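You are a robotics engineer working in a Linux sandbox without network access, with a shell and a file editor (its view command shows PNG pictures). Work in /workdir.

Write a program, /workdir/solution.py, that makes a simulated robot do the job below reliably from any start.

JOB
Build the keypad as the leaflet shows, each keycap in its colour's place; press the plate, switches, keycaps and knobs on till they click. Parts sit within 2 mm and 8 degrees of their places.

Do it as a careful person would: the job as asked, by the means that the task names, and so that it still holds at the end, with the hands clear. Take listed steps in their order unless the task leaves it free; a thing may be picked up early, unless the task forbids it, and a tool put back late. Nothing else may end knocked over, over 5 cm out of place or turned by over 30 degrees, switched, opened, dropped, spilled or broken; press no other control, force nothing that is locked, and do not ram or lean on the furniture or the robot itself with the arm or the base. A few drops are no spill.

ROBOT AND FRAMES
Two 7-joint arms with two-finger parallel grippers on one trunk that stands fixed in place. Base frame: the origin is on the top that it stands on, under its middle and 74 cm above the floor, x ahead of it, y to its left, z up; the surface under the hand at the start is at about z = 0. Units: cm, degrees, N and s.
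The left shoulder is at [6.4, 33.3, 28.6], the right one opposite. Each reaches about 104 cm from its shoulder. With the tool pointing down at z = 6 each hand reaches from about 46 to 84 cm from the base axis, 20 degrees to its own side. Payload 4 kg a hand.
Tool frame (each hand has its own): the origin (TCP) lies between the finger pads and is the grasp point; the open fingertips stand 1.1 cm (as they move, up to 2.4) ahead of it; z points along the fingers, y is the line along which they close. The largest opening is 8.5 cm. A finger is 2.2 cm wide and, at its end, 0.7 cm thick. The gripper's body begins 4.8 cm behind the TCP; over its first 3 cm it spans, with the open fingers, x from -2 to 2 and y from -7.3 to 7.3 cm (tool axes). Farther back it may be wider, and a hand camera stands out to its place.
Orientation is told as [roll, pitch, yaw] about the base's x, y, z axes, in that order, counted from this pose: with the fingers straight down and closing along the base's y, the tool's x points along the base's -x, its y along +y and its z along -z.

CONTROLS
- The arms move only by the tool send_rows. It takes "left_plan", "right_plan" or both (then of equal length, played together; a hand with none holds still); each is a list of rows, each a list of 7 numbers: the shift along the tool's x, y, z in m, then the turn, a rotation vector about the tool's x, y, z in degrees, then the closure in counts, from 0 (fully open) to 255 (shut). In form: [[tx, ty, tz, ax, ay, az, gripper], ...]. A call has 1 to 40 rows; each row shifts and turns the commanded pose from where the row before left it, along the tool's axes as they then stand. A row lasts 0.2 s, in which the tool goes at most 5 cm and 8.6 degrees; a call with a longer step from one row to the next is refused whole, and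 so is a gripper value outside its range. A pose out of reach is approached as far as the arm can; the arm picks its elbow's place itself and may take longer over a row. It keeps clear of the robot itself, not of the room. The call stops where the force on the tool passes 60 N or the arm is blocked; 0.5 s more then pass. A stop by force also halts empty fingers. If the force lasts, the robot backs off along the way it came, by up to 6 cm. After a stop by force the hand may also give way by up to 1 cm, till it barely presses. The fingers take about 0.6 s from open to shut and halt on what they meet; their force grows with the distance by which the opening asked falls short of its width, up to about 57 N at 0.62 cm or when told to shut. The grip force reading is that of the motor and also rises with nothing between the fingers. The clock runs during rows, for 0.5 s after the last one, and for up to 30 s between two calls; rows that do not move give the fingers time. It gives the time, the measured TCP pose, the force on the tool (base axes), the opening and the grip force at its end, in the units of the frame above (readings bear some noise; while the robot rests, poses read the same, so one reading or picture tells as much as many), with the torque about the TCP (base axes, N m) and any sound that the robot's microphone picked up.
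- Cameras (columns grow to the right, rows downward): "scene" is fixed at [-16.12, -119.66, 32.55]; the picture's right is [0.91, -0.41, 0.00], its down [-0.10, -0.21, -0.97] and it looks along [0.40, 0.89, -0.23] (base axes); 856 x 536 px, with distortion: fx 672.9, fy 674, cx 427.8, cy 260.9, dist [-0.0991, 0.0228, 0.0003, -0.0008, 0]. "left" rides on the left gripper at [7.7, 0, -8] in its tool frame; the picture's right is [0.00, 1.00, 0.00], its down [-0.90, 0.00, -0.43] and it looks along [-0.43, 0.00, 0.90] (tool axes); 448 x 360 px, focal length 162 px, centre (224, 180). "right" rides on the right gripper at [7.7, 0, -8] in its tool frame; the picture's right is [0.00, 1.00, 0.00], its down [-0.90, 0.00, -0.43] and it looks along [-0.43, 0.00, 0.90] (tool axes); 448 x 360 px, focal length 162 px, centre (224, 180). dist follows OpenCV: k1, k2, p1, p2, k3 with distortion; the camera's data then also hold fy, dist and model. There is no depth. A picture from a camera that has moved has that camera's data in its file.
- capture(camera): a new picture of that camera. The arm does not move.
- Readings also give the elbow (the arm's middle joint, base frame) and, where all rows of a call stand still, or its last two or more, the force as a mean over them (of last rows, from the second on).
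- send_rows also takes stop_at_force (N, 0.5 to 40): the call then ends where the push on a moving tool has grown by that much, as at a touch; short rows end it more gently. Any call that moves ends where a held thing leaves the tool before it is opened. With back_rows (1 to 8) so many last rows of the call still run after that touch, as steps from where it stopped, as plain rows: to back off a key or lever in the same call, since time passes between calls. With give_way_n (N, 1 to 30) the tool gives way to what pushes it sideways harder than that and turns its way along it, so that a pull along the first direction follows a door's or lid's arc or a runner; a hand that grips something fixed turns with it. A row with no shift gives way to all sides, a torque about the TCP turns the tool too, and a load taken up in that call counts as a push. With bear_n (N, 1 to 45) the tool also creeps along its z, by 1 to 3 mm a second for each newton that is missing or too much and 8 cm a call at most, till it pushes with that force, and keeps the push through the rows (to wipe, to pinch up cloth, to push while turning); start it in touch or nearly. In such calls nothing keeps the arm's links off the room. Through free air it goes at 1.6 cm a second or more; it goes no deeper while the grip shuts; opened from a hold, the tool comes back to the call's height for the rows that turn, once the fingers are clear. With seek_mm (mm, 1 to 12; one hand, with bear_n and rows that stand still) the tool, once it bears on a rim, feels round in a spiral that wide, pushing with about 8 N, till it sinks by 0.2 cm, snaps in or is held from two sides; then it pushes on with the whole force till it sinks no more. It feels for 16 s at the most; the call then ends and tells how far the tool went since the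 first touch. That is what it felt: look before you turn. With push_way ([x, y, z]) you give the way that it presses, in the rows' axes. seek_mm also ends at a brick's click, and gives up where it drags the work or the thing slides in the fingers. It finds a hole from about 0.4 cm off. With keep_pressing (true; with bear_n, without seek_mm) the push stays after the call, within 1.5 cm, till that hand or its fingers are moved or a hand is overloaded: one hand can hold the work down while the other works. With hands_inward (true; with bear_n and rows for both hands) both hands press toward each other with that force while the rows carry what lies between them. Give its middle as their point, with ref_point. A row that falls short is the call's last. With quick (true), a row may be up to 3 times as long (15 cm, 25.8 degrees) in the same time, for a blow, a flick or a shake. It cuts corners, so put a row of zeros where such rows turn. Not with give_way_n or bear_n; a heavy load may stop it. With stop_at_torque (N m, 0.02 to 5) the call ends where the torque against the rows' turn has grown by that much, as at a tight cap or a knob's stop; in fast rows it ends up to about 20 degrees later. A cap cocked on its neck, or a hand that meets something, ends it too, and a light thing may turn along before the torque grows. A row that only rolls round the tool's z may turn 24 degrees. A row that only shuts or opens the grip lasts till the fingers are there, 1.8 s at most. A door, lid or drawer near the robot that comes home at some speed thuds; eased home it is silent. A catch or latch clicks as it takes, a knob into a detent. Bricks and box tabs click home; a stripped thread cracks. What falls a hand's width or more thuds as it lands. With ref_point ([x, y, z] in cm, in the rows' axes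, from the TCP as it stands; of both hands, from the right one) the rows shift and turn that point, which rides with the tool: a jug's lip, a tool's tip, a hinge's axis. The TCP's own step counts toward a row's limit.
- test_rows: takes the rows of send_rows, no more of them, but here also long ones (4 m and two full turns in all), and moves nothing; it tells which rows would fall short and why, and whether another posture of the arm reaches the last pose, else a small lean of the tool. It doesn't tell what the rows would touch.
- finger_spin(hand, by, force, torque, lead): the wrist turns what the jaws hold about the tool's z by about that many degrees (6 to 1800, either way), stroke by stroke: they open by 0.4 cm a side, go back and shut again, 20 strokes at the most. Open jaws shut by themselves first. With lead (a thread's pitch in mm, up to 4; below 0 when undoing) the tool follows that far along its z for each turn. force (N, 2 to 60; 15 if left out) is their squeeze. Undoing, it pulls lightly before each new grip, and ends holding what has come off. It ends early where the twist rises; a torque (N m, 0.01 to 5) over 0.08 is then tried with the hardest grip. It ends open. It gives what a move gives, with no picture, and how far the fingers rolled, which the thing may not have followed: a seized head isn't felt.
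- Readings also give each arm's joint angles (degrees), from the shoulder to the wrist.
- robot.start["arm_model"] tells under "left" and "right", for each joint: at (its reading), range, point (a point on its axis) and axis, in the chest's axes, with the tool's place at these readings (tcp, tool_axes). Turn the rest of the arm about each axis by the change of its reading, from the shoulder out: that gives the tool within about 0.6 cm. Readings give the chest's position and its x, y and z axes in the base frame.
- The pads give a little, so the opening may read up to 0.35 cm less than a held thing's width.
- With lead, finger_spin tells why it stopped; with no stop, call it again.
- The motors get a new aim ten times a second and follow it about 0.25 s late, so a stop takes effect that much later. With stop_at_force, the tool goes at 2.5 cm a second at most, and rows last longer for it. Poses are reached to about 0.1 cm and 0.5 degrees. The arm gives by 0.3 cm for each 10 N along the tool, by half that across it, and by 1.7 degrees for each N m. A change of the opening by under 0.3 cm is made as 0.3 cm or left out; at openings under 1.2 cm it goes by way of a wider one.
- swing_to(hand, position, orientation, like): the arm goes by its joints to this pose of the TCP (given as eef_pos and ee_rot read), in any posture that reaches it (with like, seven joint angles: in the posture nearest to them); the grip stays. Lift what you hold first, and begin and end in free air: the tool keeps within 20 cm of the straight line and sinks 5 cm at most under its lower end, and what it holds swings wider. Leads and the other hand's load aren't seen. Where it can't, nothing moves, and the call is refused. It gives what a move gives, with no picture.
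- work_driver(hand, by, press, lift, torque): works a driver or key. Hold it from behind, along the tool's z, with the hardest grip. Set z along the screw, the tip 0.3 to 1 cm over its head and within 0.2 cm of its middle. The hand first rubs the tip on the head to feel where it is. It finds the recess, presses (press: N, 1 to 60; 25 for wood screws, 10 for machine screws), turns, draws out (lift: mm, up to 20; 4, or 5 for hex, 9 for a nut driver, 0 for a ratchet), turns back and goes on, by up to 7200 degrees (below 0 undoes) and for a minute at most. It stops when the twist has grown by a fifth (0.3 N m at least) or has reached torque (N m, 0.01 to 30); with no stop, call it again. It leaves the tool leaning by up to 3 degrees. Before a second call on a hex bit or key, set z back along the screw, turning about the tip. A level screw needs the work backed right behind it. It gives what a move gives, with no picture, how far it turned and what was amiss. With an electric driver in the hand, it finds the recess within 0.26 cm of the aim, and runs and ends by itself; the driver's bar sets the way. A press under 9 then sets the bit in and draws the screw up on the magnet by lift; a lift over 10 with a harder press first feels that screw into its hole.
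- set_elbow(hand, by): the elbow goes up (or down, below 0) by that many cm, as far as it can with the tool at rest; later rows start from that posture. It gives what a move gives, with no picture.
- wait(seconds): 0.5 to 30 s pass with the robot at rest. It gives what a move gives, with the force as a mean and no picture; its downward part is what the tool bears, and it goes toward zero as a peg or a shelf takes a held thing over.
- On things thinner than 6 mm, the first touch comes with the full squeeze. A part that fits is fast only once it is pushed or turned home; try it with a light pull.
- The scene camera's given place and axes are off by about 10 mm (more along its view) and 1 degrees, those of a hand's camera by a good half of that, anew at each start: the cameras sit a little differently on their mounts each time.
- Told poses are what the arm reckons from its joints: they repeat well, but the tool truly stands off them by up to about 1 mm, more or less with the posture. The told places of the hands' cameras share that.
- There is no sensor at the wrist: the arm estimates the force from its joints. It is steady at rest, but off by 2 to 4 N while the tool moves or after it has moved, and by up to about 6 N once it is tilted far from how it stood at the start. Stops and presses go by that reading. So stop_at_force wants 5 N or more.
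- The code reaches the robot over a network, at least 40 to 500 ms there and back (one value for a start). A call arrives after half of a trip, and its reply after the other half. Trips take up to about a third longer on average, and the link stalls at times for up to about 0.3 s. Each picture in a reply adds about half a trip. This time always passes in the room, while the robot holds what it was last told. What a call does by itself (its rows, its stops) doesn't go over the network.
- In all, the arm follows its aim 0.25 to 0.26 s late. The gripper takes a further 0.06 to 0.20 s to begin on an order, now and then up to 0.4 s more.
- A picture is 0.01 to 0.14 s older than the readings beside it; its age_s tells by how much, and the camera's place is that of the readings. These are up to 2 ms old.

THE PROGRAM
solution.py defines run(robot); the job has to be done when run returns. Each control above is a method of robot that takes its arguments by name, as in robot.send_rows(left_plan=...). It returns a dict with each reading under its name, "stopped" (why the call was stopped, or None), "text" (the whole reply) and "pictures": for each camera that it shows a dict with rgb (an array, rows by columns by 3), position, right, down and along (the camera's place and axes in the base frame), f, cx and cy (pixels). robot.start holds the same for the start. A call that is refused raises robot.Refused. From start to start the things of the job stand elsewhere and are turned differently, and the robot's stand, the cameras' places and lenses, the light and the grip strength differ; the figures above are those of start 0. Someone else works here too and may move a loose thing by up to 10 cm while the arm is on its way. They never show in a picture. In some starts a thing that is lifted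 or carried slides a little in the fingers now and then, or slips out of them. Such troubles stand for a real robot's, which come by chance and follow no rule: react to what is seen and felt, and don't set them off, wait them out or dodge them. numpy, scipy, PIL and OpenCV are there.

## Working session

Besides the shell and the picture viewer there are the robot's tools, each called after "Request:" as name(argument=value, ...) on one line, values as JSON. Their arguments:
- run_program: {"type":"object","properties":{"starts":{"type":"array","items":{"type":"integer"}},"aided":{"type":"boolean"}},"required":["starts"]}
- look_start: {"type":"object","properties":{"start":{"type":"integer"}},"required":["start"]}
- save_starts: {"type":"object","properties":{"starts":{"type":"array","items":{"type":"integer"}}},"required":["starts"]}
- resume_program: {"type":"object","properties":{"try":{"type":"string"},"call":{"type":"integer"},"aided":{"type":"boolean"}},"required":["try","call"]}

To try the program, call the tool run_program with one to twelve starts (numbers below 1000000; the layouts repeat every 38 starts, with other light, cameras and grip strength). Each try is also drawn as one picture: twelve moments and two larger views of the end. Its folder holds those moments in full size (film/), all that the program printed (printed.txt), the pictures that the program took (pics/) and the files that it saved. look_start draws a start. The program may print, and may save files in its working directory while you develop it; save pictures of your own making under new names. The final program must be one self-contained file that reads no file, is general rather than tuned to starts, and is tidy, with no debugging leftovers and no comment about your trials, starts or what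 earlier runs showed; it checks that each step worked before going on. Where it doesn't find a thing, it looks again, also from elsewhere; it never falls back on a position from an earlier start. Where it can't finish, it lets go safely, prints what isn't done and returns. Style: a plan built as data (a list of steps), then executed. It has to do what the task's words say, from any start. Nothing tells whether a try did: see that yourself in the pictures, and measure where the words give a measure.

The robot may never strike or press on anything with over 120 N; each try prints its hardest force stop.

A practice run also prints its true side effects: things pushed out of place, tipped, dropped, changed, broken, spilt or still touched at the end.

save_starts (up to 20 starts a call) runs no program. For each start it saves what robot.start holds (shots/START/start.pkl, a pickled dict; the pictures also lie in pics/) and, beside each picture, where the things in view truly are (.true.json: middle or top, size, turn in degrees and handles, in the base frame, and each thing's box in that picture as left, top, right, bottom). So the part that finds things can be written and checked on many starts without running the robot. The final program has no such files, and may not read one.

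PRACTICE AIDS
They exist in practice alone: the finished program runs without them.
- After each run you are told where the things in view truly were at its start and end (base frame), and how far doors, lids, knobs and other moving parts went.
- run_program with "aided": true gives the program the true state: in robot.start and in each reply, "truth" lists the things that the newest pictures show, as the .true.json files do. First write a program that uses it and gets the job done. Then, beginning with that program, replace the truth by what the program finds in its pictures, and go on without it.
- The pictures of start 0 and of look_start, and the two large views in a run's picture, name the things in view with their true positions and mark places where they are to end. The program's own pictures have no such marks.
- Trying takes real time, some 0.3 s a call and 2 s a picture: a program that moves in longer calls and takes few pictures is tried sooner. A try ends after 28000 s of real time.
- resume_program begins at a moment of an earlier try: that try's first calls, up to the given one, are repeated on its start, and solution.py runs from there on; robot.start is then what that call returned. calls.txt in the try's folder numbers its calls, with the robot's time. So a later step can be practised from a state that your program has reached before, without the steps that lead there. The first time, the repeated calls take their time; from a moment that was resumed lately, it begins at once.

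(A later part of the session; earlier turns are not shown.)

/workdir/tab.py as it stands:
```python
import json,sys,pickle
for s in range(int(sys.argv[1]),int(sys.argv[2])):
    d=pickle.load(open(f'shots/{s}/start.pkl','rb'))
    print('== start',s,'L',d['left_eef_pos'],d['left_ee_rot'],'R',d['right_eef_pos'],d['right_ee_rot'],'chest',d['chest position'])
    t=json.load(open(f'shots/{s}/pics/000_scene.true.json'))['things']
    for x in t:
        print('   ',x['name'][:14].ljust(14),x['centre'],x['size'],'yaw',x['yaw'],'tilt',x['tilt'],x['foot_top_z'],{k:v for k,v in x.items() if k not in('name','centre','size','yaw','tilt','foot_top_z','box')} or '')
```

View /workdir/tmp/a.png

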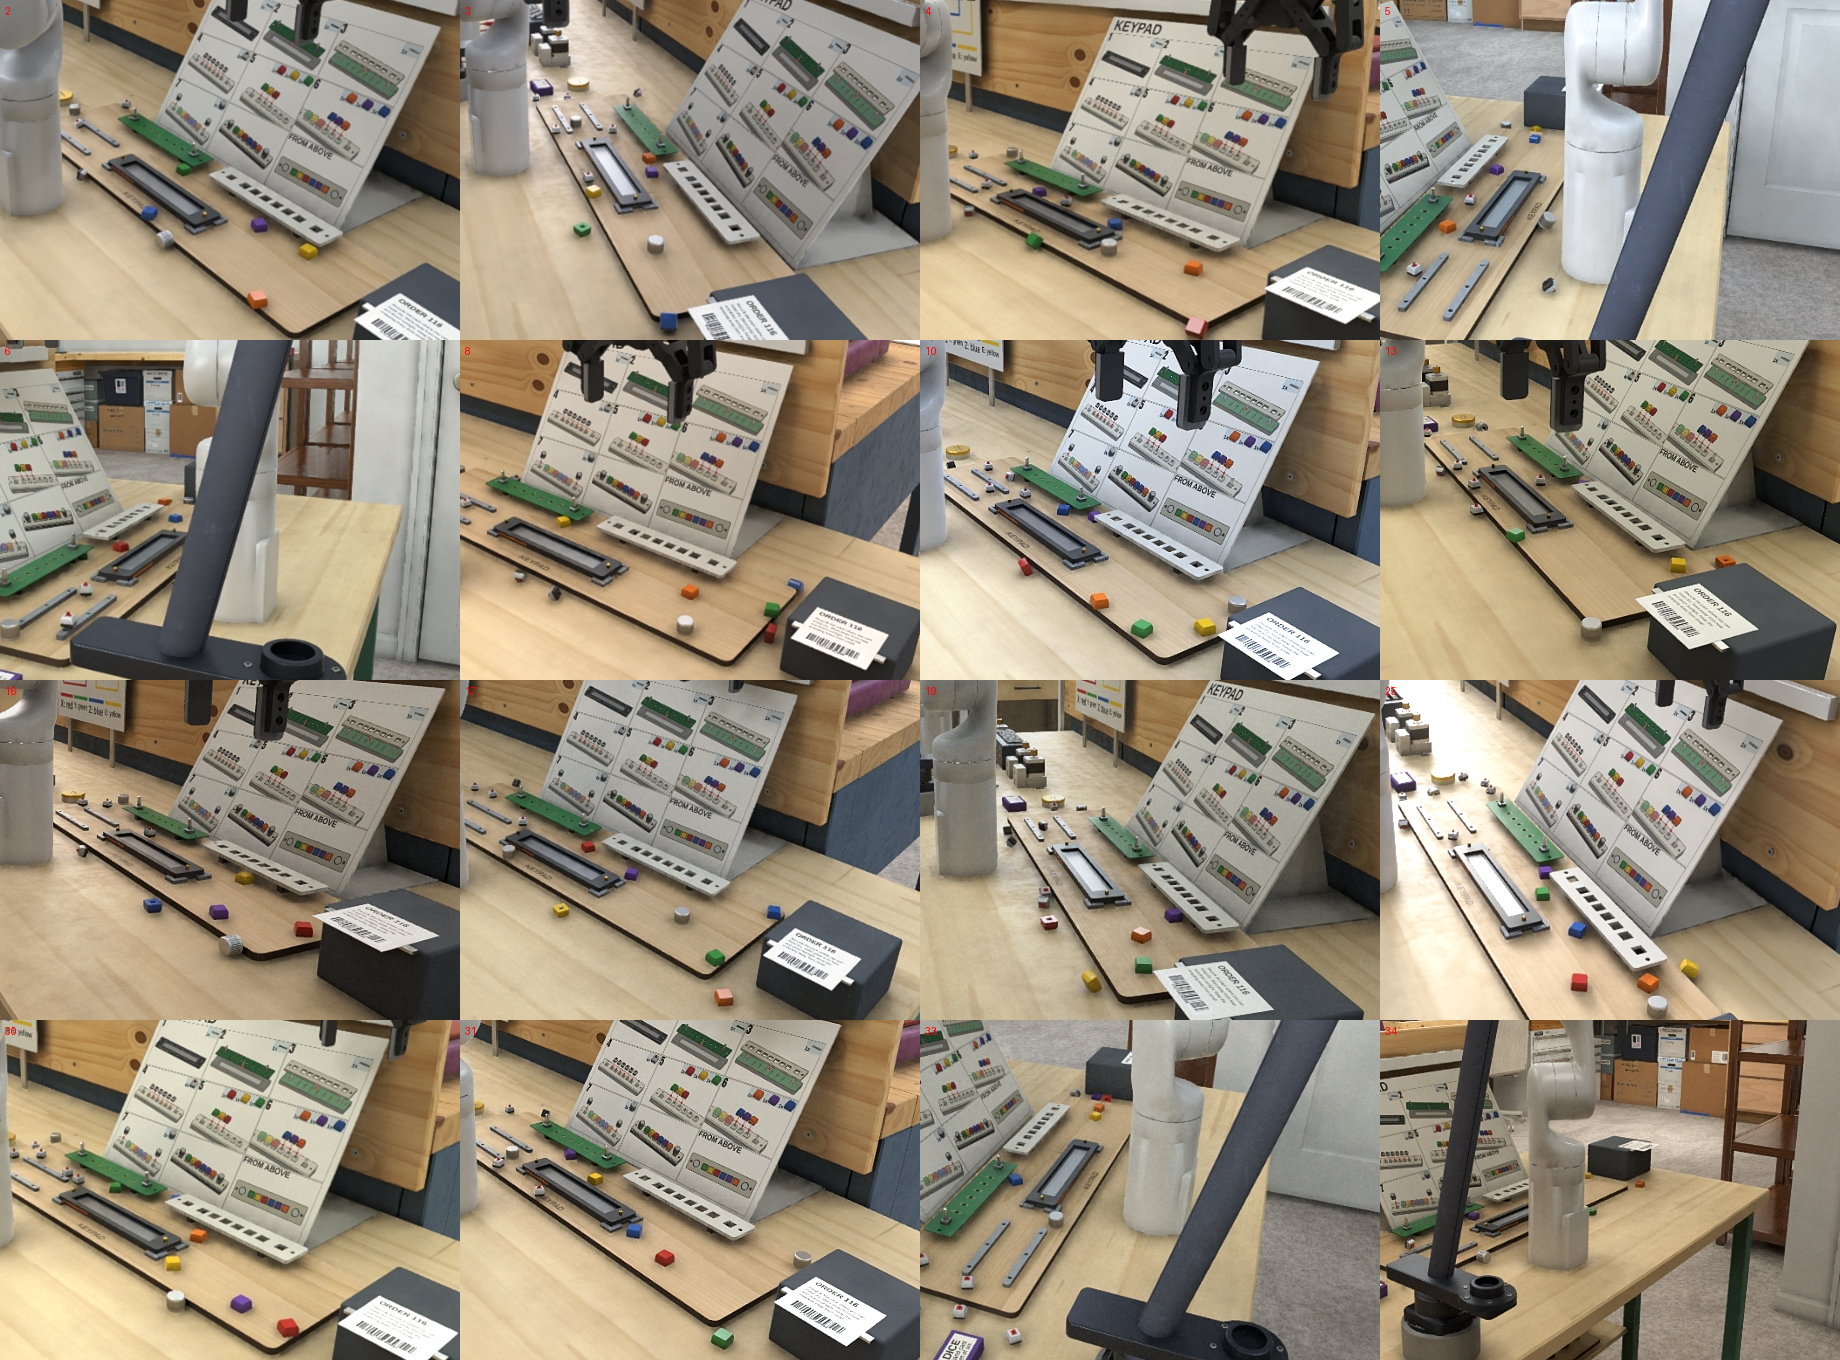

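```bash
cd /workdir
cat > kin0.py <<'E'
import numpy as np, pickle
from scipy.spatial.transform import Rotation as Rot
d=pickle.load(open('shots/0/start.pkl','rb'))
for side in ('left','right'):
    m=d['arm_model'][side]
    at=np.radians(m['at']);P=np.array(m['point']);A=np.array(m['axis'])
    # go to zero config
    T=np.eye(4)
    for i in range(7):
        p=T[:3,:3]@P[i]+T[:3,3]; a=T[:3,:3]@A[i]
        print(side,i,np.round(p,2),np.round(a,3))
        R=Rot.from_rotvec(A[i]/np.linalg.norm(A[i])*(-at[i])).as_matrix()
        S=np.eye(4);S[:3,:3]=R;S[:3,3]=P[i]-R@P[i]
        T=T@S
    print('tcp',T[:3,:3]@m['tcp']+T[:3,3]); print(np.round(T[:3,:3]@np.array(m['tool_axes']).T,3))
E
python3 kin0.py; python3 -c "import scipy,cv2,numpy;print(scipy.__version__,cv2.__version__,numpy.__version__)"; free -g; python3 -c "import mujoco" ; python3 -c "import matplotlib"; which gcc g++
```

```text
left 0 [  6.    33.   -12.83] [ 0.  0. -1.]
left 1 [ 6.   33.54 -0.  ] [-0.  1.  0.]
left 2 [ 6.   34.18 21.04] [ 0. -0.  1.]
left 3 [ 6.   33.54 42.08] [0. 1. 0.]
left 4 [ 6.   32.9  62.92] [-0. -0.  1.]
left 5 [ 6.   32.88 73.51] [0. 1. 0.]
left 6 [ 6.   32.86 90.26] [ 0. -0.  1.]
tcp [  6.01025399  32.8507715  104.4580306 ]
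[[-1. -0.  0.]
 [ 0. -1. -0.]
 [ 0. -0.  1.]]
right 0 [  6.   -33.   -12.83] [0. 0. 1.]
right 1 [  6.   -33.54   0.  ] [-0.  1.  0.]
right 2 [  6.   -34.18  21.04] [-0.  0. -1.]
right 3 [  5.99 -33.54  42.08] [-0.  1.  0.]
right 4 [  6.   -32.9   62.93] [-0.  0. -1.]
right 5 [  5.99 -32.88  73.52] [-0.  1.  0.]
right 6 [  5.99 -32.87  90.27] [ 0.  0. -1.]
tcp [  5.98381617 -32.87026381 104.47452064]
[[-1.  0. -0.]
 [-0. -1. -0.]
 [-0. -0.  1.]]
1.16.1 4.12.0 2.3.5
               total        used        free      shared  buff/cache   available
Mem:               3           0           3           0           0           3
Swap:              0           0           0Traceback (most recent call last):
  File "<string>", line 1, in <module>
    import matplotlib
ModuleNotFoundError: No module named 'matplotlib'
which: no gcc in (/usr/local/sbin:/usr/local/bin:/usr/sbin:/usr/bin:/sbin:/bin)
which: no g++ in (/usr/local/sbin:/usr/local/bin:/usr/sbin:/usr/bin:/sbin:/bin)
```

```bash
cd /workdir; mkdir -p src; cat > src/x_base.py <<'E'
import time, pickle
import numpy as np
from scipy.spatial.transform import Rotation as Rot
R0=np.diag([-1.,1.,-1.])
def rpy(r,p,y): return Rot.from_euler('xyz',[r,p,y],degrees=True).as_matrix()@R0
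def to_rpy(R): return Rot.from_matrix(R@R0).as_euler('xyz',degrees=True)
class Rig:
    def __init__(s,robot):
        s.r=robot; s.last=robot.start; s.grip={'left':0,'right':0}; s.shots=[]
    def pose(s,h): return np.array(s.last[h+'_eef_pos'],float), rpy(*s.last[h+'_ee_rot'])
    def rows(s,h,way,step=4.5,turn=8,g=None):
        p,R=s.pose(h); out=[]; g=s.grip[h] if g is None else g
        for q,Q in way:
            q=np.array(q,float); w=Rot.from_matrix(R.T@Q).as_rotvec()
            n=max(1,int(np.ceil(max(np.linalg.norm(q-p)/step,np.degrees(np.linalg.norm(w))/turn))))
            dR=Rot.from_rotvec(w/n).as_matrix(); d=(q-p)/n
            for i in range(n):
                out.append(list(R.T@d/100)+list(np.degrees(w/n))+[g]); R=R@dR
            p=q
        return [[float(x) for x in r] for r in out]
    def send(s,h,rows,**k):
        for i in range(0,len(rows),40):
            s.last=s.r.send_rows(**{h+'_plan':rows[i:i+40]},**k)
            if s.last['stopped']: print('STOPPED',s.last['stopped']); break
        s.grip[h]=rows[-1][6]
        return s.last
    def go(s,h,*way,step=4.5,turn=8,g=None,**k):
        r=s.send(h,s.rows(h,way,step,turn,g),**k)
        p,R=s.pose(h)
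        print(h,'t',r['t'],'goal',np.round(way[-1][0],2),'err',np.round(p-way[-1][0],2),np.round(np.degrees(Rot.from_matrix(R@way[-1][1].T).as_rotvec()),2),'q',r[h+'_joint angles'],'F',r[h+'_wrist_force'],'w',r[h+'_width'],list(r.get('pictures',{})))
        return r
    def snap(s,h,tag=''):
        r=s.r.capture(camera=h)
        s.shots.append({'tag':tag,'cam':h,**{k:v for k,v in r.items() if k!='text'},'last':{k:v for k,v in s.last.items() if k not in('text','pictures')}})
        return r
    def save(s): pickle.dump(s.shots,open('shots.pkl','wb'))
E
cat > src/x1.py <<'E'
def run(robot):
    g=Rig(robot)
    print([k for k in dir(robot) if not k.startswith('_')])
    r=g.go('right',((36,-53,33),rpy(0,0,0)))
    print(r['text']); print(r.keys())
    r=g.snap('right'); print(r['text'], r.keys())
    g.go('right',((33,-55,20),rpy(0,0,0)),((30,-55,16),rpy(0,20,0)))
    g.snap('right')
    g.go('right',((30,-55,16),rpy(0,0,0)),((30,-60,16),rpy(0,0,90)))
    g.snap('right')
    g.go('right',((31.3,-55.6,8),rpy(0,0,90)))
    g.snap('right')
    g.go('right',((21.5,-53,8),rpy(0,0,90)))
    g.snap('right')
    print(robot.test_rows(right_plan=g.rows('right',[((21.5,-35,5),rpy(0,0,90))]))['text'])
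    g.go('right',((21.5,-48,8),rpy(20,0,0)@R0@rpy(0,0,90)))
    g.snap('right')
    g.go('right',((21.5,-40,8),rpy(25,0,0)@R0@rpy(0,0,90)))
    g.snap('right')
    g.go('right',((31.3,-32,8),rpy(0,0,90)))
    g.snap('right')
    g.go('right',((26.3,-18.1,6),rpy(0,0,90)))
    g.snap('right')
    g.snap('scene')
    g.save()
E
cat src/x_base.py src/x1.py > solution.py
```

```text
(no output)
```

Request:
run_program(starts=[0], aided=true)

```text
start 0: the program ran to its end; ended at 18 s after 20 calls; force stops 0; side effects: none; picture: runs/004_start0/film.png
truly, at the start (base frame, cm): keypad circuit board middle [31.3, -30.4, 3.5], turned -90.0 degrees; switch plate middle [31.3, -55.6, 2.5], turned -90.0 degrees; key switch middle [22.6, -8.4, 0.9], turned 20.0 degrees; key switch middle [18.9, -29.4, 1.9], turned -61.0 degrees; key switch middle [33.1, -15.6, 1.9], turned 161.0 degrees; key switch middle [26.3, -18.1, 1.9], turned -70.0 degrees; square keycap middle [16.5, -49.7, 1.6], turned -68.0 degrees; square keycap middle [14.2, -68.0, 0.9], turned 16.0 degrees; square keycap middle [27.2, -66.4, 1.6], turned -36.0 degrees; square keycap middle [28.3, -41.0, 1.6], turned 159.0 degrees; square keycap middle [16.6, -45.6, 1.6], turned 161.0 degrees; square keycap middle [16.7, -73.8, 1.6], turned 13.0 degrees; encoder knob middle [32.2, -9.3, 0.9], turned 77.0 degrees; encoder knob middle [23.9, -76.8, 1.0], turned -179.0 degrees; keypad leaflet middle [45.4, -43.7, 13.3], turned -90.0 degrees; badge tin middle [27.0, -3.0, 0.9], turned -100.0 degrees
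truly, at the end (base frame, cm): keypad circuit board middle [31.3, -30.4, 3.5], turned -90.0 degrees; switch plate middle [31.3, -55.6, 2.5], turned -90.0 degrees; key switch middle [22.6, -8.4, 0.9], turned 20.0 degrees; key switch middle [18.9, -29.4, 1.9], turned -61.0 degrees; key switch middle [33.1, -15.6, 1.9], turned 161.0 degrees; key switch middle [12.5, -9.3, 0.7], turned -163.0 degrees; key switch middle [26.3, -18.1, 1.9], turned -70.0 degrees; key switch middle [13.1, -16.8, 0.7], turned 43.0 degrees; square keycap middle [16.5, -49.7, 1.6], turned -68.0 degrees; square keycap middle [14.2, -68.0, 0.9], turned 16.0 degrees; square keycap middle [27.2, -66.4, 1.6], turned -36.0 degrees; square keycap middle [28.3, -41.0, 1.6], turned 159.0 degrees; square keycap middle [16.6, -45.6, 1.6], turned 161.0 degrees; square keycap middle [16.7, -73.8, 1.6], turned 13.0 degrees; encoder knob middle [32.2, -9.3, 0.9], turned 77.0 degrees; badge tin middle [27.0, -3.0, 0.9], turned -100.0 degrees
, 3.1, 73.8, -1.4, 79.7, 130.1]
left_elbow: [17.79, 18.3, 66.19]
right_eef_pos: [35.96, -52.92, 33.01]
right_ee_rot: [0.0, -0.2, 0.0]
right_wrist_force: [1.0, -1.3, -0.8]
right_ft_torque: [0.35, 0.07, 0.04]
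right_width: 8.51
right_grip_force: 0.2
right_joint angles: [2.5, 7.6, 42.2, 95.8, -5.3, 78.4, -139.5]
right_elbow: [12.01, -33.39, 70.22]
right joints allow a turn about the tool's z of: [40.0, -320.0]
chest position: [-0.0, -0.0, 28.57]
chest axes: [[1.0, -0.0001, 0.0], [0.0001, 1.0, 0.0], [0.0, 0.0, 1.0]]
dict_keys(['stopped', 'text', 't', 'left_eef_pos', 'left_ee_rot', 'left_wrist_force', 'left_ft_torque', 'left_width', 'left_grip_force', 'left_joint angles', 'left_elbow', 'right_eef_pos', 'right_ee_rot', 'right_wrist_force', 'right_ft_torque', 'right_width', 'right_grip_force', 'right_joint angles', 'right_elbow', "right joints allow a turn about the tool's z of", 'chest position', 'chest axes', 'truth', 'pictures'])
taken dict_keys(['stopped', 'text', 'taken', 'truth', 'pictures'])
right t 3.5 goal [ 30 -55  16] err [-0.09 -0.04  0.02] [-0.19  0.5   0.07] q [-2.4, 29.9, 42.8, 108.7, -6.3, 63.8, -132.6] F [0.9, -0.3, -0.2] w 8.51 []
right t 7.4 goal [ 30 -60  16] err [ 0.04 -0.03  0.  ] [ 0.4 -0.3  0.1] q [-33.1, 18.8, 20.3, 115.4, -9.4, 47.4, -31.1] F [0.8, 0.0, -0.3] w 8.51 []
right t 9.0 goal [ 31.3 -55.6   8. ] err [-0.07 -0.01 -0.03] [0. 0. 0.] q [-29.5, 26.4, 16.5, 125.1, -14.6, 30.2, -32.9] F [1.1, -1.4, 0.5] w 8.51 []
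right t 10.4 goal [ 21.5 -53.    8. ] err [0.1  0.05 0.1 ] [-0.  -0.3  0. ] q [-39.9, 19.2, 15.8, 140.1, -14.6, 21.8, -21.6] F [2.4, -0.8, 0.2] w 8.51 []
right hand would fall short: row 2, 3, 4, 5 (row 2: joint 4 at its end (1 is at the shoulder); short by 3.4 cm and 0.0 degrees; no clear posture reaches the last pose from here; it does with the tool turned by [0.0, 15.0, 0.0] degrees about the base axes)
right t 11.9 goal [ 21.5 -48.    8. ] err [ 0.03 -0.01 -0.04] [-0.1   0.56 -0.1 ] q [-51.9, 26.1, 8.5, 132.7, -20.2, 41.0, -12.6] F [1.0, -1.7, 0.0] w 8.51 []
right t 13.3 goal [ 21.5 -40.    8. ] err [-0.03 -0.08 -0.01] [-0.   -0.09 -0.14] q [-50.0, 25.3, 3.7, 141.3, -27.3, 37.3, -11.1] F [-0.3, -1.7, -1.7] w 8.51 []
right t 15.4 goal [ 31.3 -32.    8. ] err [ 0.04  0.05 -0.11] [-0.  -0.2  0. ] q [15.1, 19.7, 16.2, 140.1, -14.7, 21.5, -76.1] F [0.7, -1.3, -1.5] w 8.51 []
right t 17.9 goal [ 26.3 -18.1   6. ] err [0.03 0.   0.06] [ 0.   0.1 -0.1] q [48.2, 23.5, 15.8, 141.2, -21.7, 17.3, -103.0] F [0.8, -0.9, -0.8] w 8.51 []
```

```bash
cd /workdir; ls -R runs/004_start0 | head -60; head -30 runs/004_start0/printed.txt | cut -c1-400; cat runs/004_start0/calls.txt | cut -c1-200; python3 -c "
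from PIL import Image
import glob
fs=sorted(glob.glob('runs/004_start0/pics/*_right.png'))
print(fs)
W=Image.new('RGB',(448*2*2,360*2*2))
for i,f in enumerate(fs[-8:][:4]): W.paste(Image.open(f).resize((896,720),Image.LANCZOS),(i%2*896,i//2*720))
W.save('tmp/a.png')
for i,f in enumerate(fs[-4:]): W.paste(Image.open(f).resize((896,720),Image.LANCZOS),(i%2*896,i//2*720))
W.save('tmp/b.png')
"
```

```text
runs/004_start0:
calls.txt
film
film.png
pics
printed.txt
shots.pkl
solution.py

runs/004_start0/film:
00_0s.png
01_0s.png
02_7s.png
03_7s.png
04_7s.png
05_13s.png
06_13s.png
07_18s.png
08_18s.png
09_18s.png
10_18s.png
11_18s.png

runs/004_start0/pics:
000_left.json
000_left.png
000_right.json
000_right.png
000_scene.json
000_scene.png
002_right.json
002_right.png
004_right.json
004_right.png
007_right.json
007_right.png
009_right.json
009_right.png
011_right.json
011_right.png
014_right.json
014_right.png
017_right.json
017_right.png
019_right.json
019_right.png
021_right.json
021_right.png
022_scene.json
022_scene.png
['Refused', 'start']
right t 1.1 goal [ 36 -53  33] err [-0.04  0.08  0.01] [ 0.  -0.2  0. ] q [2.5, 7.6, 42.2, 95.8, -5.3, 78.4, -139.5] F [1.0, -1.3, -0.8] w 8.51 []
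t: 1.1
left_eef_pos: [37.17, -5.81, 29.6]
left_ee_rot: [0.0, 0.0, -0.1]
left_wrist_force: [0.1, -0.1, 0.1]
left_ft_torque: [0.02, 0.04, 0.03]
left_width: 8.51
left_grip_force: 0.1
left_joint angles: [52.9, 26.5, 3.1, 73.8, -1.4, 79.7, 130.1]
left_elbow: [17.79, 18.3, 66.19]
right_eef_pos: [35.96, -52.92, 33.01]
right_ee_rot: [0.0, -0.2, 0.0]
right_wrist_force: [1.0, -1.3, -0.8]
right_ft_torque: [0.35, 0.07, 0.04]
right_width: 8.51
right_grip_force: 0.2
right_joint angles: [2.5, 7.6, 42.2, 95.8, -5.3, 78.4, -139.5]
right_elbow: [12.01, -33.39, 70.22]
right joints allow a turn about the tool's z of: [40.0, -320.0]
chest position: [-0.0, -0.0, 28.57]
chest axes: [[1.0, -0.0001, 0.0], [0.0001, 1.0, 0.0], [0.0, 0.0, 1.0]]
dict_keys(['stopped', 'text', 't', 'left_eef_pos', 'left_ee_rot', 'left_wrist_force', 'left_ft_torque', 'left_width', 'left_grip_force', 'left_joint angles', 'left_elbow', 'right_eef_pos', 'right_ee_rot', 'right_wrist_force', 'right_ft_torque', 'right_width', 'right_grip_force', 'right_joint angles', 'right_elbow', "right joints allow a turn about the tool's z of", 'chest position', 'chest axes', 
taken dict_keys(['stopped', 'text', 'taken', 'truth', 'pictures'])
right t 3.5 goal [ 30 -55  16] err [-0.09 -0.04  0.02] [-0.19  0.5   0.07] q [-2.4, 29.9, 42.8, 108.7, -6.3, 63.8, -132.6] F [0.9, -0.3, -0.2] w 8.51 []
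right t 7.4 goal [ 30 -60  16] err [ 0.04 -0.03  0.  ] [ 0.4 -0.3  0.1] q [-33.1, 18.8, 20.3, 115.4, -9.4, 47.4, -31.1] F [0.8, 0.0, -0.3] w 8.51 []
right t 9.0 goal [ 31.3 -55.6   8. ] err [-0.07 -0.01 -0.03] [0. 0. 0.] q [-29.5, 26.4, 16.5, 125.1, -14.6, 30.2, -32.9] F [1.1, -1.4, 0.5] w 8.51 []
right t 10.4 goal [ 21.5 -53.    8. ] err [0.1  0.05 0.1 ] [-0.  -0.3  0. ] q [-39.9, 19.2, 15.8, 140.1, -14.6, 21.8, -21.6] F [2.4, -0.8, 0.2] w 8.51 []
right hand would fall short: row 2, 3, 4, 5 (row 2: joint 4 at its end (1 is at the shoulder); short by 3.4 cm and 0.0 degrees; no clear posture reaches the last pose from here; it does with the tool turned by [0.0, 15.0, 0.0] degrees about the base axes)
right t 11.9 goal [ 21.5 -48.    8. ] err [ 0.03 -0.01 -0.04] [-0.1   0.56 -0.1 ] q [-51.9, 26.1, 8.5, 132.7, -20.2, 41.0, -12.6] F [1.0, -1.7, 0.0] w 8.51 []
1 1.1 s send_rows
2 1.3 s capture
3 3.5 s send_rows
4 3.7 s capture
5 7.4 s send_rows
6 7.5 s capture
7 9.0 s send_rows
8 9.1 s capture
9 10.4 s send_rows
10 10.5 s capture
11 10.7 s test_rows
12 11.9 s send_rows
13 12.0 s capture
14 13.3 s send_rows
15 13.5 s capture
16 15.4 s send_rows
17 15.6 s capture
18 17.9 s send_rows
19 18.0 s capture
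20 18.2 s capture
['runs/004_start0/pics/000_right.png', 'runs/004_start0/pics/002_right.png', 'runs/004_start0/pics/004_right.png', 'runs/004_start0/pics/007_right.png', 'runs/004_start0/pics/009_right.png', 'runs/004_start0/pics/011_right.png', 'runs/004_start0/pics/014_right.png', 'runs/004_start0/pics/017_right.png', 'runs/004_start0/pics/019_right.png', 'runs/004_start0/pics/021_right.png']
```

View /workdir/tmp/b.png

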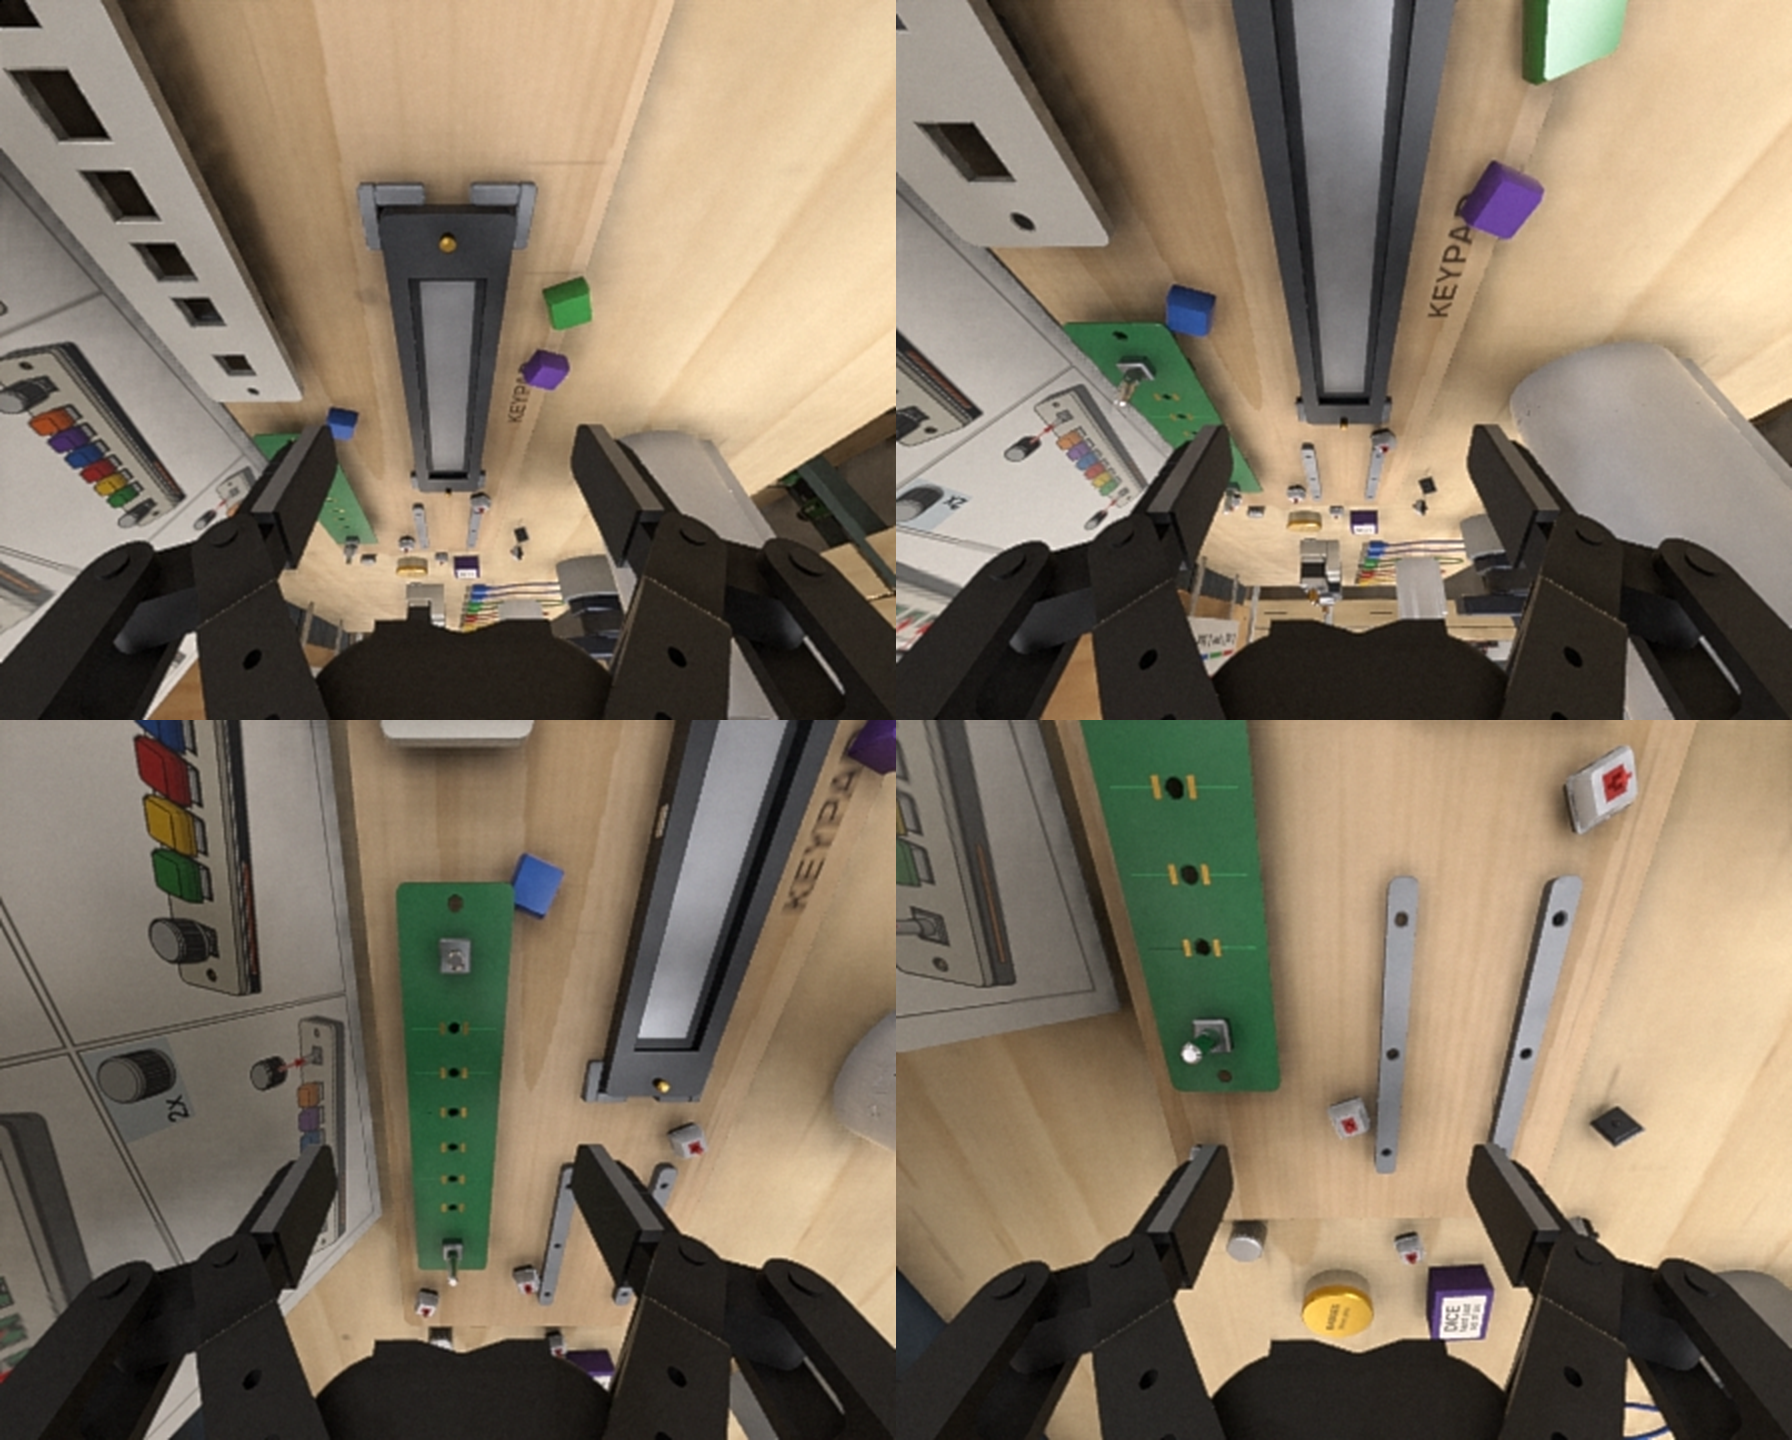

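View /workdir/runs/004_start0/film.png

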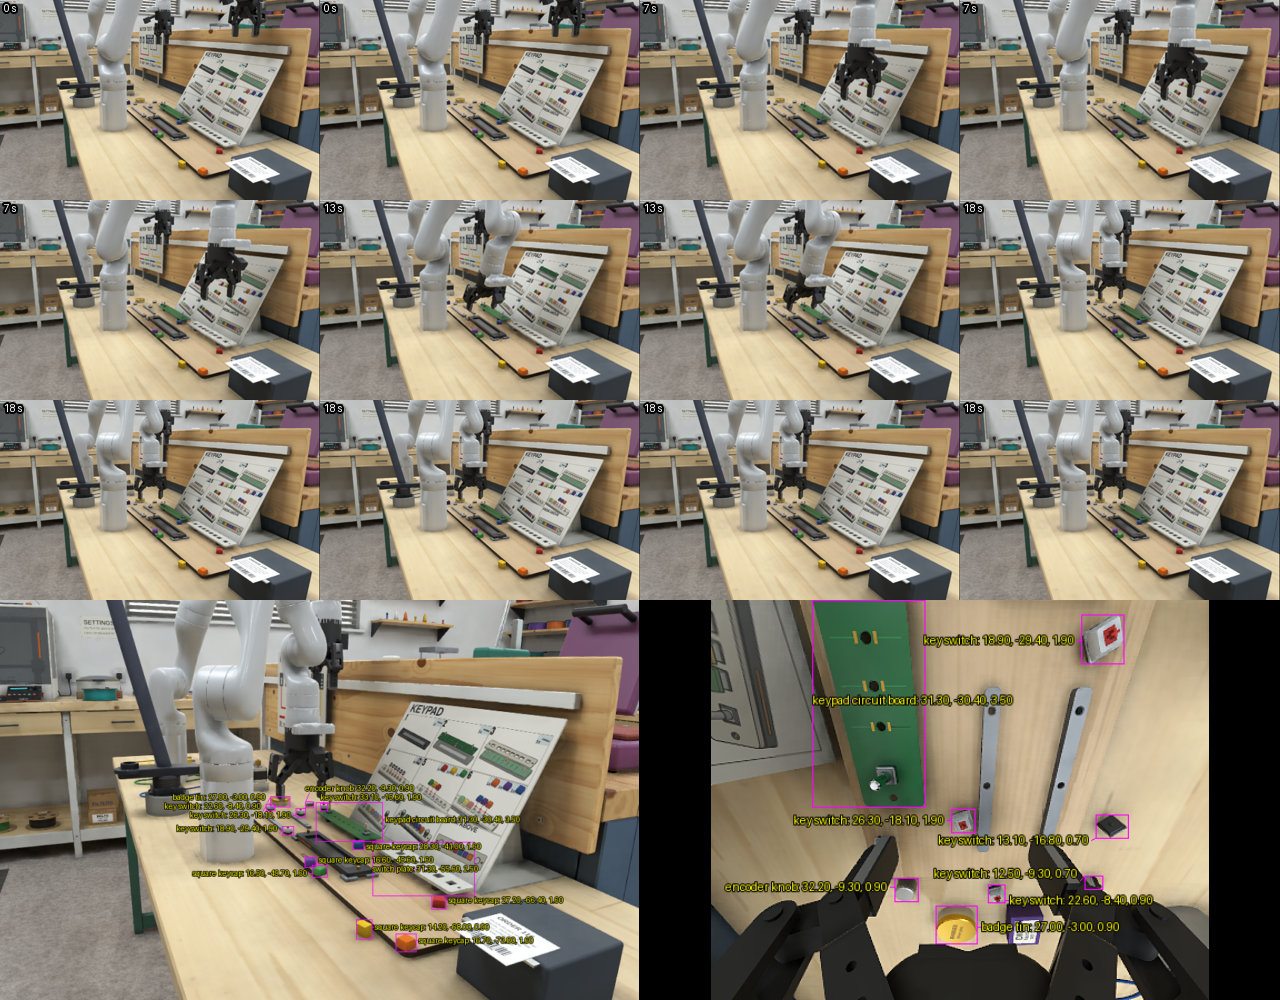

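```bash
cd /workdir; cat >> src/x_base.py <<'E'
CAM_P=np.array([7.7,0,-8.]); 
def lean(yaw,tilt,side=0):
    """yaw: azimuth the camera looks toward; tilt>0 lowers the camera side"""
    return Rot.from_euler('z',yaw,degrees=True).as_matrix()@Rot.from_euler('y',-tilt,degrees=True).as_matrix()@Rot.from_euler('x',side,degrees=True).as_matrix()@R0
def view(P,yaw,tilt,off,dist):
    R=lean(yaw,tilt); a=np.radians(yaw); o=np.radians(off)
    C=np.array(P)+dist*np.array([-np.cos(a)*np.sin(o),-np.sin(a)*np.sin(o),np.cos(o)])
    return C-R@CAM_P,R
def tryview(g,h,P,yaw,tilt,off,dist,tag,zs=14):
    p,R=view(P,yaw,tilt,off,dist)
    p0,R0_=g.pose(h)
    up=np.array([p[0],p[1],zs])
    g.go(h,((p0[0],p0[1],max(p0[2],zs)),R0_))
    try:
        g.last=g.r.swing_to(hand=h,position=[float(x) for x in up],orientation=[float(x) for x in to_rpy(R)])
    except g.r.Refused as e:
        print('refused',tag,e); return
    rows=g.rows(h,[(p,R)])
    t=g.r.test_rows(**{h+'_plan':rows})['text']
    if 'short' in t: print(tag,t); return
    g.go(h,(p,R)); g.snap(h,tag)
E
cat > src/x2.py <<'E'
def run(robot):
    g=Rig(robot)
    g.go('right',((36,-53,33),rpy(0,0,0)),((25,-65,25),rpy(0,0,60)))
    h='left'
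    g.go(h,((30,-5,25),rpy(0,0,-90)))
    for P,name in (((22.6,-8.4,0.9),'swA'),((13.1,-16.8,.7),'swB'),((12.5,-9.3,.7),'swC'),((32.2,-9.3,.9),'knob')):
        for yaw,tilt,off,dist in ((-90,45,45,6.),(-135,45,45,6.),(-45,45,45,6.),(-90,22,0,6.5)) + (((-90,50,65,8.),(0,45,45,6)) if name=='swA' else ()):
            tryview(g,h,P,yaw,tilt,off,dist,name)
    g.go(h,((30,-5,25),rpy(0,0,-90)))
    h='right'
    for P,name in (((23.9,-76.8,1.0),'knobS'),((14.2,-68,.9),'capS'),((27.2,-66.4,1.6),'cap')):
        for yaw,tilt,off,dist in ((-90,40,45,7.),(-135,40,45,7.),(-45,40,45,7.),(0,40,45,7),(180,40,45,7),(0,22,0,7.)):
            if name=='knobS' and yaw not in(0,180): continue
            tryview(g,h,P,yaw,tilt,off,dist,name)
    g.save()
E
cat src/x_base.py src/x2.py > solution.py
cat > crops.py <<'E'
import pickle,sys,numpy as np,cv2
def proj(pic,P):
    d=np.array(P)-pic['position']; z=d@pic['along']
    return np.array([pic['cx']+pic['f']*(d@pic['right'])/z,pic['cy']+pic['f']*(d@pic['down'])/z]),z
def montage(ims,n):
    h,w=ims[0].shape[:2]; rows=(len(ims)+n-1)//n
    W=np.zeros((rows*h,n*w,3),np.uint8)
    for i,im in enumerate(ims): W[i//n*h:(i//n+1)*h,i%n*w:(i%n+1)*w]=im
    return W
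def crop(pic,P,half=1.6,S=300):
    # virtual camera looking straight at P
    d=np.array(P)-pic['position']; D=np.linalg.norm(d); a=d/D
    r=np.cross(a,[0,0,1.]) if abs(a[2])<.97 else np.cross(a,-pic['down']) 
    r/=np.linalg.norm(r); dn=np.cross(a,r)
    K=np.array([[pic['f'],0,pic['cx']-.5],[0,pic['f'],pic['cy']-.5],[0,0,1]]); Rc=np.array([pic['right'],pic['down'],pic['along']])
    fv=S/2/half*D; Kv=np.array([[fv,0,S/2],[0,fv,S/2],[0,0,1]])
    H=K@Rc@np.array([r,dn,a]).T@np.linalg.inv(Kv)
    return cv2.warpPerspective(pic['rgb'],H,(S,S),flags=cv2.INTER_CUBIC|cv2.WARP_INVERSE_MAP)[:,:,::-1].copy()
E
```

```text
(no output)
```

Request:
run_program(starts=[0], aided=true)

```text
start 0: the program ran to its end; ended at 272 s after 163 calls; force stops 1, the hardest at 60 N; side effects: pad leaflet is still touched; picture: runs/005_start0/film.png
truly, at the start (base frame, cm): keypad circuit board middle [31.3, -30.4, 3.5], turned -90.0 degrees; switch plate middle [31.3, -55.6, 2.5], turned -90.0 degrees; key switch middle [22.6, -8.4, 0.9], turned 20.0 degrees; key switch middle [18.9, -29.4, 1.9], turned -61.0 degrees; key switch middle [33.1, -15.6, 1.9], turned 161.0 degrees; key switch middle [26.3, -18.1, 1.9], turned -70.0 degrees; square keycap middle [16.5, -49.7, 1.6], turned -68.0 degrees; square keycap middle [14.2, -68.0, 0.9], turned 16.0 degrees; square keycap middle [27.2, -66.4, 1.6], turned -36.0 degrees; square keycap middle [28.3, -41.0, 1.6], turned 159.0 degrees; square keycap middle [16.6, -45.6, 1.6], turned 161.0 degrees; square keycap middle [16.7, -73.8, 1.6], turned 13.0 degrees; encoder knob middle [32.2, -9.3, 0.9], turned 77.0 degrees; encoder knob middle [23.9, -76.8, 1.0], turned -179.0 degrees; keypad leaflet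 middle [45.4, -43.7, 13.3], turned -90.0 degrees; badge tin middle [27.0, -3.0, 0.9], turned -100.0 degrees
truly, at the end (base frame, cm): keypad circuit board middle [31.3, -30.4, 3.5], turned -90.0 degrees; switch plate middle [31.3, -55.6, 2.5], turned -90.0 degrees; key switch middle [22.6, -8.4, 0.9], turned 20.0 degrees; key switch middle [18.9, -29.4, 1.9], turned -61.0 degrees; key switch middle [33.1, -15.6, 1.9], turned 161.0 degrees; key switch middle [25.9, -18.3, 1.8], turned -70.0 degrees; square keycap middle [16.5, -49.7, 1.6], turned -68.0 degrees; square keycap middle [14.2, -68.0, 0.9], turned 16.0 degrees; square keycap middle [24.3, -64.1, 1.6], turned -32.0 degrees; square keycap middle [28.3, -41.0, 1.6], turned 159.0 degrees; square keycap middle [16.6, -45.6, 1.6], turned 161.0 degrees; square keycap middle [16.7, -73.8, 1.6], turned 13.0 degrees; encoder knob middle [32.2, -9.3, 0.9], turned 77.0 degrees; label feeder middle [24.6, -85.5, 3.8], turned -90.0 degrees; keypad leaflet middle [45.8, -43.7, 13.3], turned -89.0 degrees; badge tin middle [27.0, -3.0, 0.9], turned -100.0 degrees
7, 124.5, -133.4, -41.9, 41.7] F [0.5, -1.4, -1.0] w 8.51 []
right t 207.2 goal [  8.11 -68.     4.67] err [0.01 0.07 0.01] [-0.  0.  0.] q [-48.0, 46.5, 14.1, 113.9, -147.0, -47.4, -148.6] F [1.1, -0.9, -1.2] w 8.51 []
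right t 208.6 goal [  8.12 -67.93  14.  ] err [0.02 0.04 0.05] [-0.08 -0.3   0.06] q [-48.0, 33.7, 14.1, 112.2, -149.1, -59.8, -140.6] F [1.4, -1.1, -2.2] w 8.51 []
right t 221.5 goal [ 24.34 -68.     3.37] err [-0.04 -0.09  0.12] [ 0.  -0.1  0. ] q [65.7, -47.7, 134.0, 125.0, -142.2, -17.1, 44.3] F [2.4, -0.3, 1.5] w 8.51 []
right t 223.0 goal [ 24.3  -68.09  14.  ] err [ 0.02  0.01 -0.06] [-0.09  0.2  -0.14] q [53.0, -39.3, 113.3, 120.8, -152.9, -35.2, 47.3] F [0.5, -0.3, -0.6] w 8.51 []
right t 233.8 goal [ 27.2  -72.49   5.37] err [ 0.06  0.04 -0.  ] [ 0.3   0.15 -0.33] q [1.5, 62.2, 67.6, 137.8, -134.7, 32.0, -103.6] F [2.2, -0.5, 0.6] w 8.51 []
right t 235.3 goal [ 27.26 -72.45  14.  ] err [-0.02  0.    0.03] [0. 0. 0.] q [4.9, 40.3, 69.3, 135.3, -115.7, 12.8, -109.7] F [1.1, -1.9, -0.9] w 8.51 []
right t 240.4 goal [ 22.89 -70.71   5.37] err [-0.01 -0.02 -0.02] [-0.1   0.32 -0.13] q [-24.4, 45.0, 18.4, 118.3, -128.4, -35.4, -143.9] F [0.1, -2.1, -1.5] w 8.51 []
right t 241.8 goal [ 22.88 -70.73  14.  ] err [-0.07  0.    0.  ] [ 0.14 -0.14 -0.1 ] q [-26.2, 32.4, 15.8, 116.3, -134.2, -46.9, -131.6] F [1.9, -2.0, -1.3] w 8.51 []
right t 248.5 goal [ 31.51 -70.71   5.37] err [ 0.   -0.01  0.04] [-0.3   0.02 -0.19] q [-37.4, 45.8, 36.9, 142.6, -140.2, 55.0, -28.4] F [3.4, 0.0, 1.1] w 8.51 []
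right t 249.9 goal [ 31.51 -70.72  14.  ] err [0.03 0.03 0.01] [ 0.12  0.02 -0.04] q [-35.3, 25.4, 37.4, 139.9, -125.9, 34.3, -39.6] F [0.9, -0.3, 0.2] w 8.51 []
right t 254.6 goal [ 33.29 -66.4    5.37] err [0.04 0.06 0.07] [ 0.15 -0.1   0.13] q [-76.8, 41.8, 1.2, 126.9, -88.6, 39.8, -17.8] F [0.2, -0.4, 0.7] w 8.51 []
right t 256.6 goal [ 33.33 -66.34  14.  ] err [-0.04 -0.1  -0.07] [-0.08  0.1  -0.16] q [-71.7, 28.3, 8.0, 124.9, -72.3, 45.6, -40.0] F [0.0, 0.1, 0.6] w 8.51 []
right t 263.4 goal [ 21.11 -66.4    5.37] err [ 0.03 -0.03  0.03] [-0.08  0.   -0.14] q [-39.3, 49.5, 7.2, 99.1, 24.4, 63.7, 27.9] F [1.0, -0.8, -0.9] w 8.51 []
right t 264.6 goal [ 21.14 -66.43  14.  ] err [-0.01  0.07  0.  ] [-0.  -0.5 -0. ] q [-39.3, 39.6, 7.1, 97.8, 23.8, 73.5, 32.7] F [0.7, -1.2, -0.3] w 8.51 []
right t 272.1 goal [ 37.34 -66.4    4.07] err [-0.3   0.04  0.17] [0.28 0.1  0.41] q [-41.6, 40.1, 26.0, 118.5, -73.3, 37.3, -53.6] F [-2.5, -0.2, 7.1] w 8.66 []
```

```bash
cd /workdir; grep -n -i 'stop\|refus\|short' runs/005_start0/printed.txt | cut -c1-300; cat > v1.py <<'E'
from crops import *
S=pickle.load(open('runs/005_start0/shots.pkl','rb'))
PP={'swA':(22.6,-8.4,0.9),'swB':(13.1,-16.8,.7),'swC':(12.5,-9.3,.7),'knob':(32.2,-9.3,.9),'knobS':(23.9,-76.8,1.0),'capS':(14.2,-68,.9),'cap':(27.2,-66.4,1.6)}
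ims=[]
for i,s in enumerate(S):
    im=crop(s['pictures'][s['cam']],PP[s['tag']],1.9,300); cv2.putText(im,f"{i} {s['tag']}",(4,16),0,.5,(0,0,255)); ims.append(im)
cv2.imwrite('tmp/a.png',montage(ims,6))
for t in S[5]['truth']: print(t)
E
python3 v1.py | head -20
```

```text
5:STOPPED stopped in row 1 (left hand): the arm was blocked (upper arm on something outside); the commanded pose is now the measured one
23:refused swB it found no way there; nothing moved
33:STOPPED stopped in row 3 (left hand): the arm was blocked (upper arm on something outside); the commanded pose is now the measured one
43:STOPPED stopped in row 3 (right hand): the force on the tool passed its limit at 60 N (the readings are from after the stop); the commanded pose is now the measured one
50:capS right hand would fall short: row 2, 3 (row 2: joint 4 at its end (1 is at the shoulder); short by 2.1 cm and 0.0 degrees; no clear posture reaches the last pose from here; it does with the tool turned by [0.0, 11.0, -10.0] degrees about the base axes)
{'name': 'keypad circuit board', 'centre': [31.3, -30.4, 3.5], 'size': [21.4, 4.4, 2.6], 'yaw': -90.0, 'tilt': 0, 'foot_top_z': [2.2, 4.8]}
{'name': 'switch plate', 'centre': [31.3, -55.6, 2.5], 'size': [21.6, 4.6, 0.5], 'yaw': -90.0, 'tilt': 0, 'foot_top_z': [2.2, 2.7]}
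{'name': 'key switch', 'centre': [22.6, -8.4, 0.9], 'size': [1.6, 1.6, 1.8], 'yaw': 20.0, 'tilt': 0, 'foot_top_z': [0.0, 1.8]}
{'name': 'key switch', 'centre': [18.9, -29.4, 1.9], 'size': [1.6, 1.6, 1.8], 'yaw': -61.0, 'tilt': 0, 'foot_top_z': [1.0, 2.8]}
{'name': 'key switch', 'centre': [33.1, -15.6, 1.9], 'size': [1.6, 1.6, 1.8], 'yaw': 161.0, 'tilt': 0, 'foot_top_z': [1.0, 2.8]}
{'name': 'key switch', 'centre': [25.9, -18.3, 1.8], 'size': [1.6, 1.6, 1.8], 'yaw': -70.0, 'tilt': 31, 'foot_top_z': [0.7, 3.0]}
{'name': 'square keycap', 'centre': [16.5, -49.7, 1.6], 'size': [1.8, 1.8, 1.1], 'yaw': -68.0, 'tilt': 0, 'foot_top_z': [1.0, 2.1]}
{'name': 'square keycap', 'centre': [14.2, -68.0, 0.9], 'size': [1.8, 1.8, 1.1], 'yaw': 16.0, 'tilt': 93, 'foot_top_z': [0.0, 1.8]}
{'name': 'square keycap', 'centre': [27.2, -66.4, 1.6], 'size': [1.8, 1.8, 1.1], 'yaw': -36.0, 'tilt': 0, 'foot_top_z': [1.0, 2.1]}
{'name': 'square keycap', 'centre': [28.3, -41.0, 1.6], 'size': [1.8, 1.8, 1.1], 'yaw': 159.0, 'tilt': 0, 'foot_top_z': [1.0, 2.1]}
{'name': 'square keycap', 'centre': [16.6, -45.6, 1.6], 'size': [1.8, 1.8, 1.1], 'yaw': 161.0, 'tilt': 0, 'foot_top_z': [1.0, 2.1]}
{'name': 'square keycap', 'centre': [16.7, -73.8, 1.6], 'size': [1.8, 1.8, 1.1], 'yaw': 13.0, 'tilt': 0, 'foot_top_z': [1.0, 2.1]}
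{'name': 'encoder knob', 'centre': [32.2, -9.3, 0.9], 'size': [2.0, 2.0, 1.7], 'yaw': 77.0, 'tilt': 0, 'foot_top_z': [0.0, 1.7]}
{'name': 'encoder knob', 'centre': [23.9, -76.8, 1.0], 'size': [2.0, 2.0, 1.7], 'yaw': -179.0, 'tilt': 90, 'foot_top_z': [-0.4, 2.4]}
{'name': 'badge tin', 'centre': [27.0, -3.0, 0.9], 'size': [4.7, 4.7, 1.7], 'yaw': -100.0, 'tilt': 0, 'foot_top_z': [0.0, 1.7]}
{'name': 'dice pack', 'centre': [19.0, -3.0, 0.9], 'size': [5.4, 3.7, 1.8], 'yaw': -86.0, 'tilt': 0, 'foot_top_z': [0.0, 1.8]}
```

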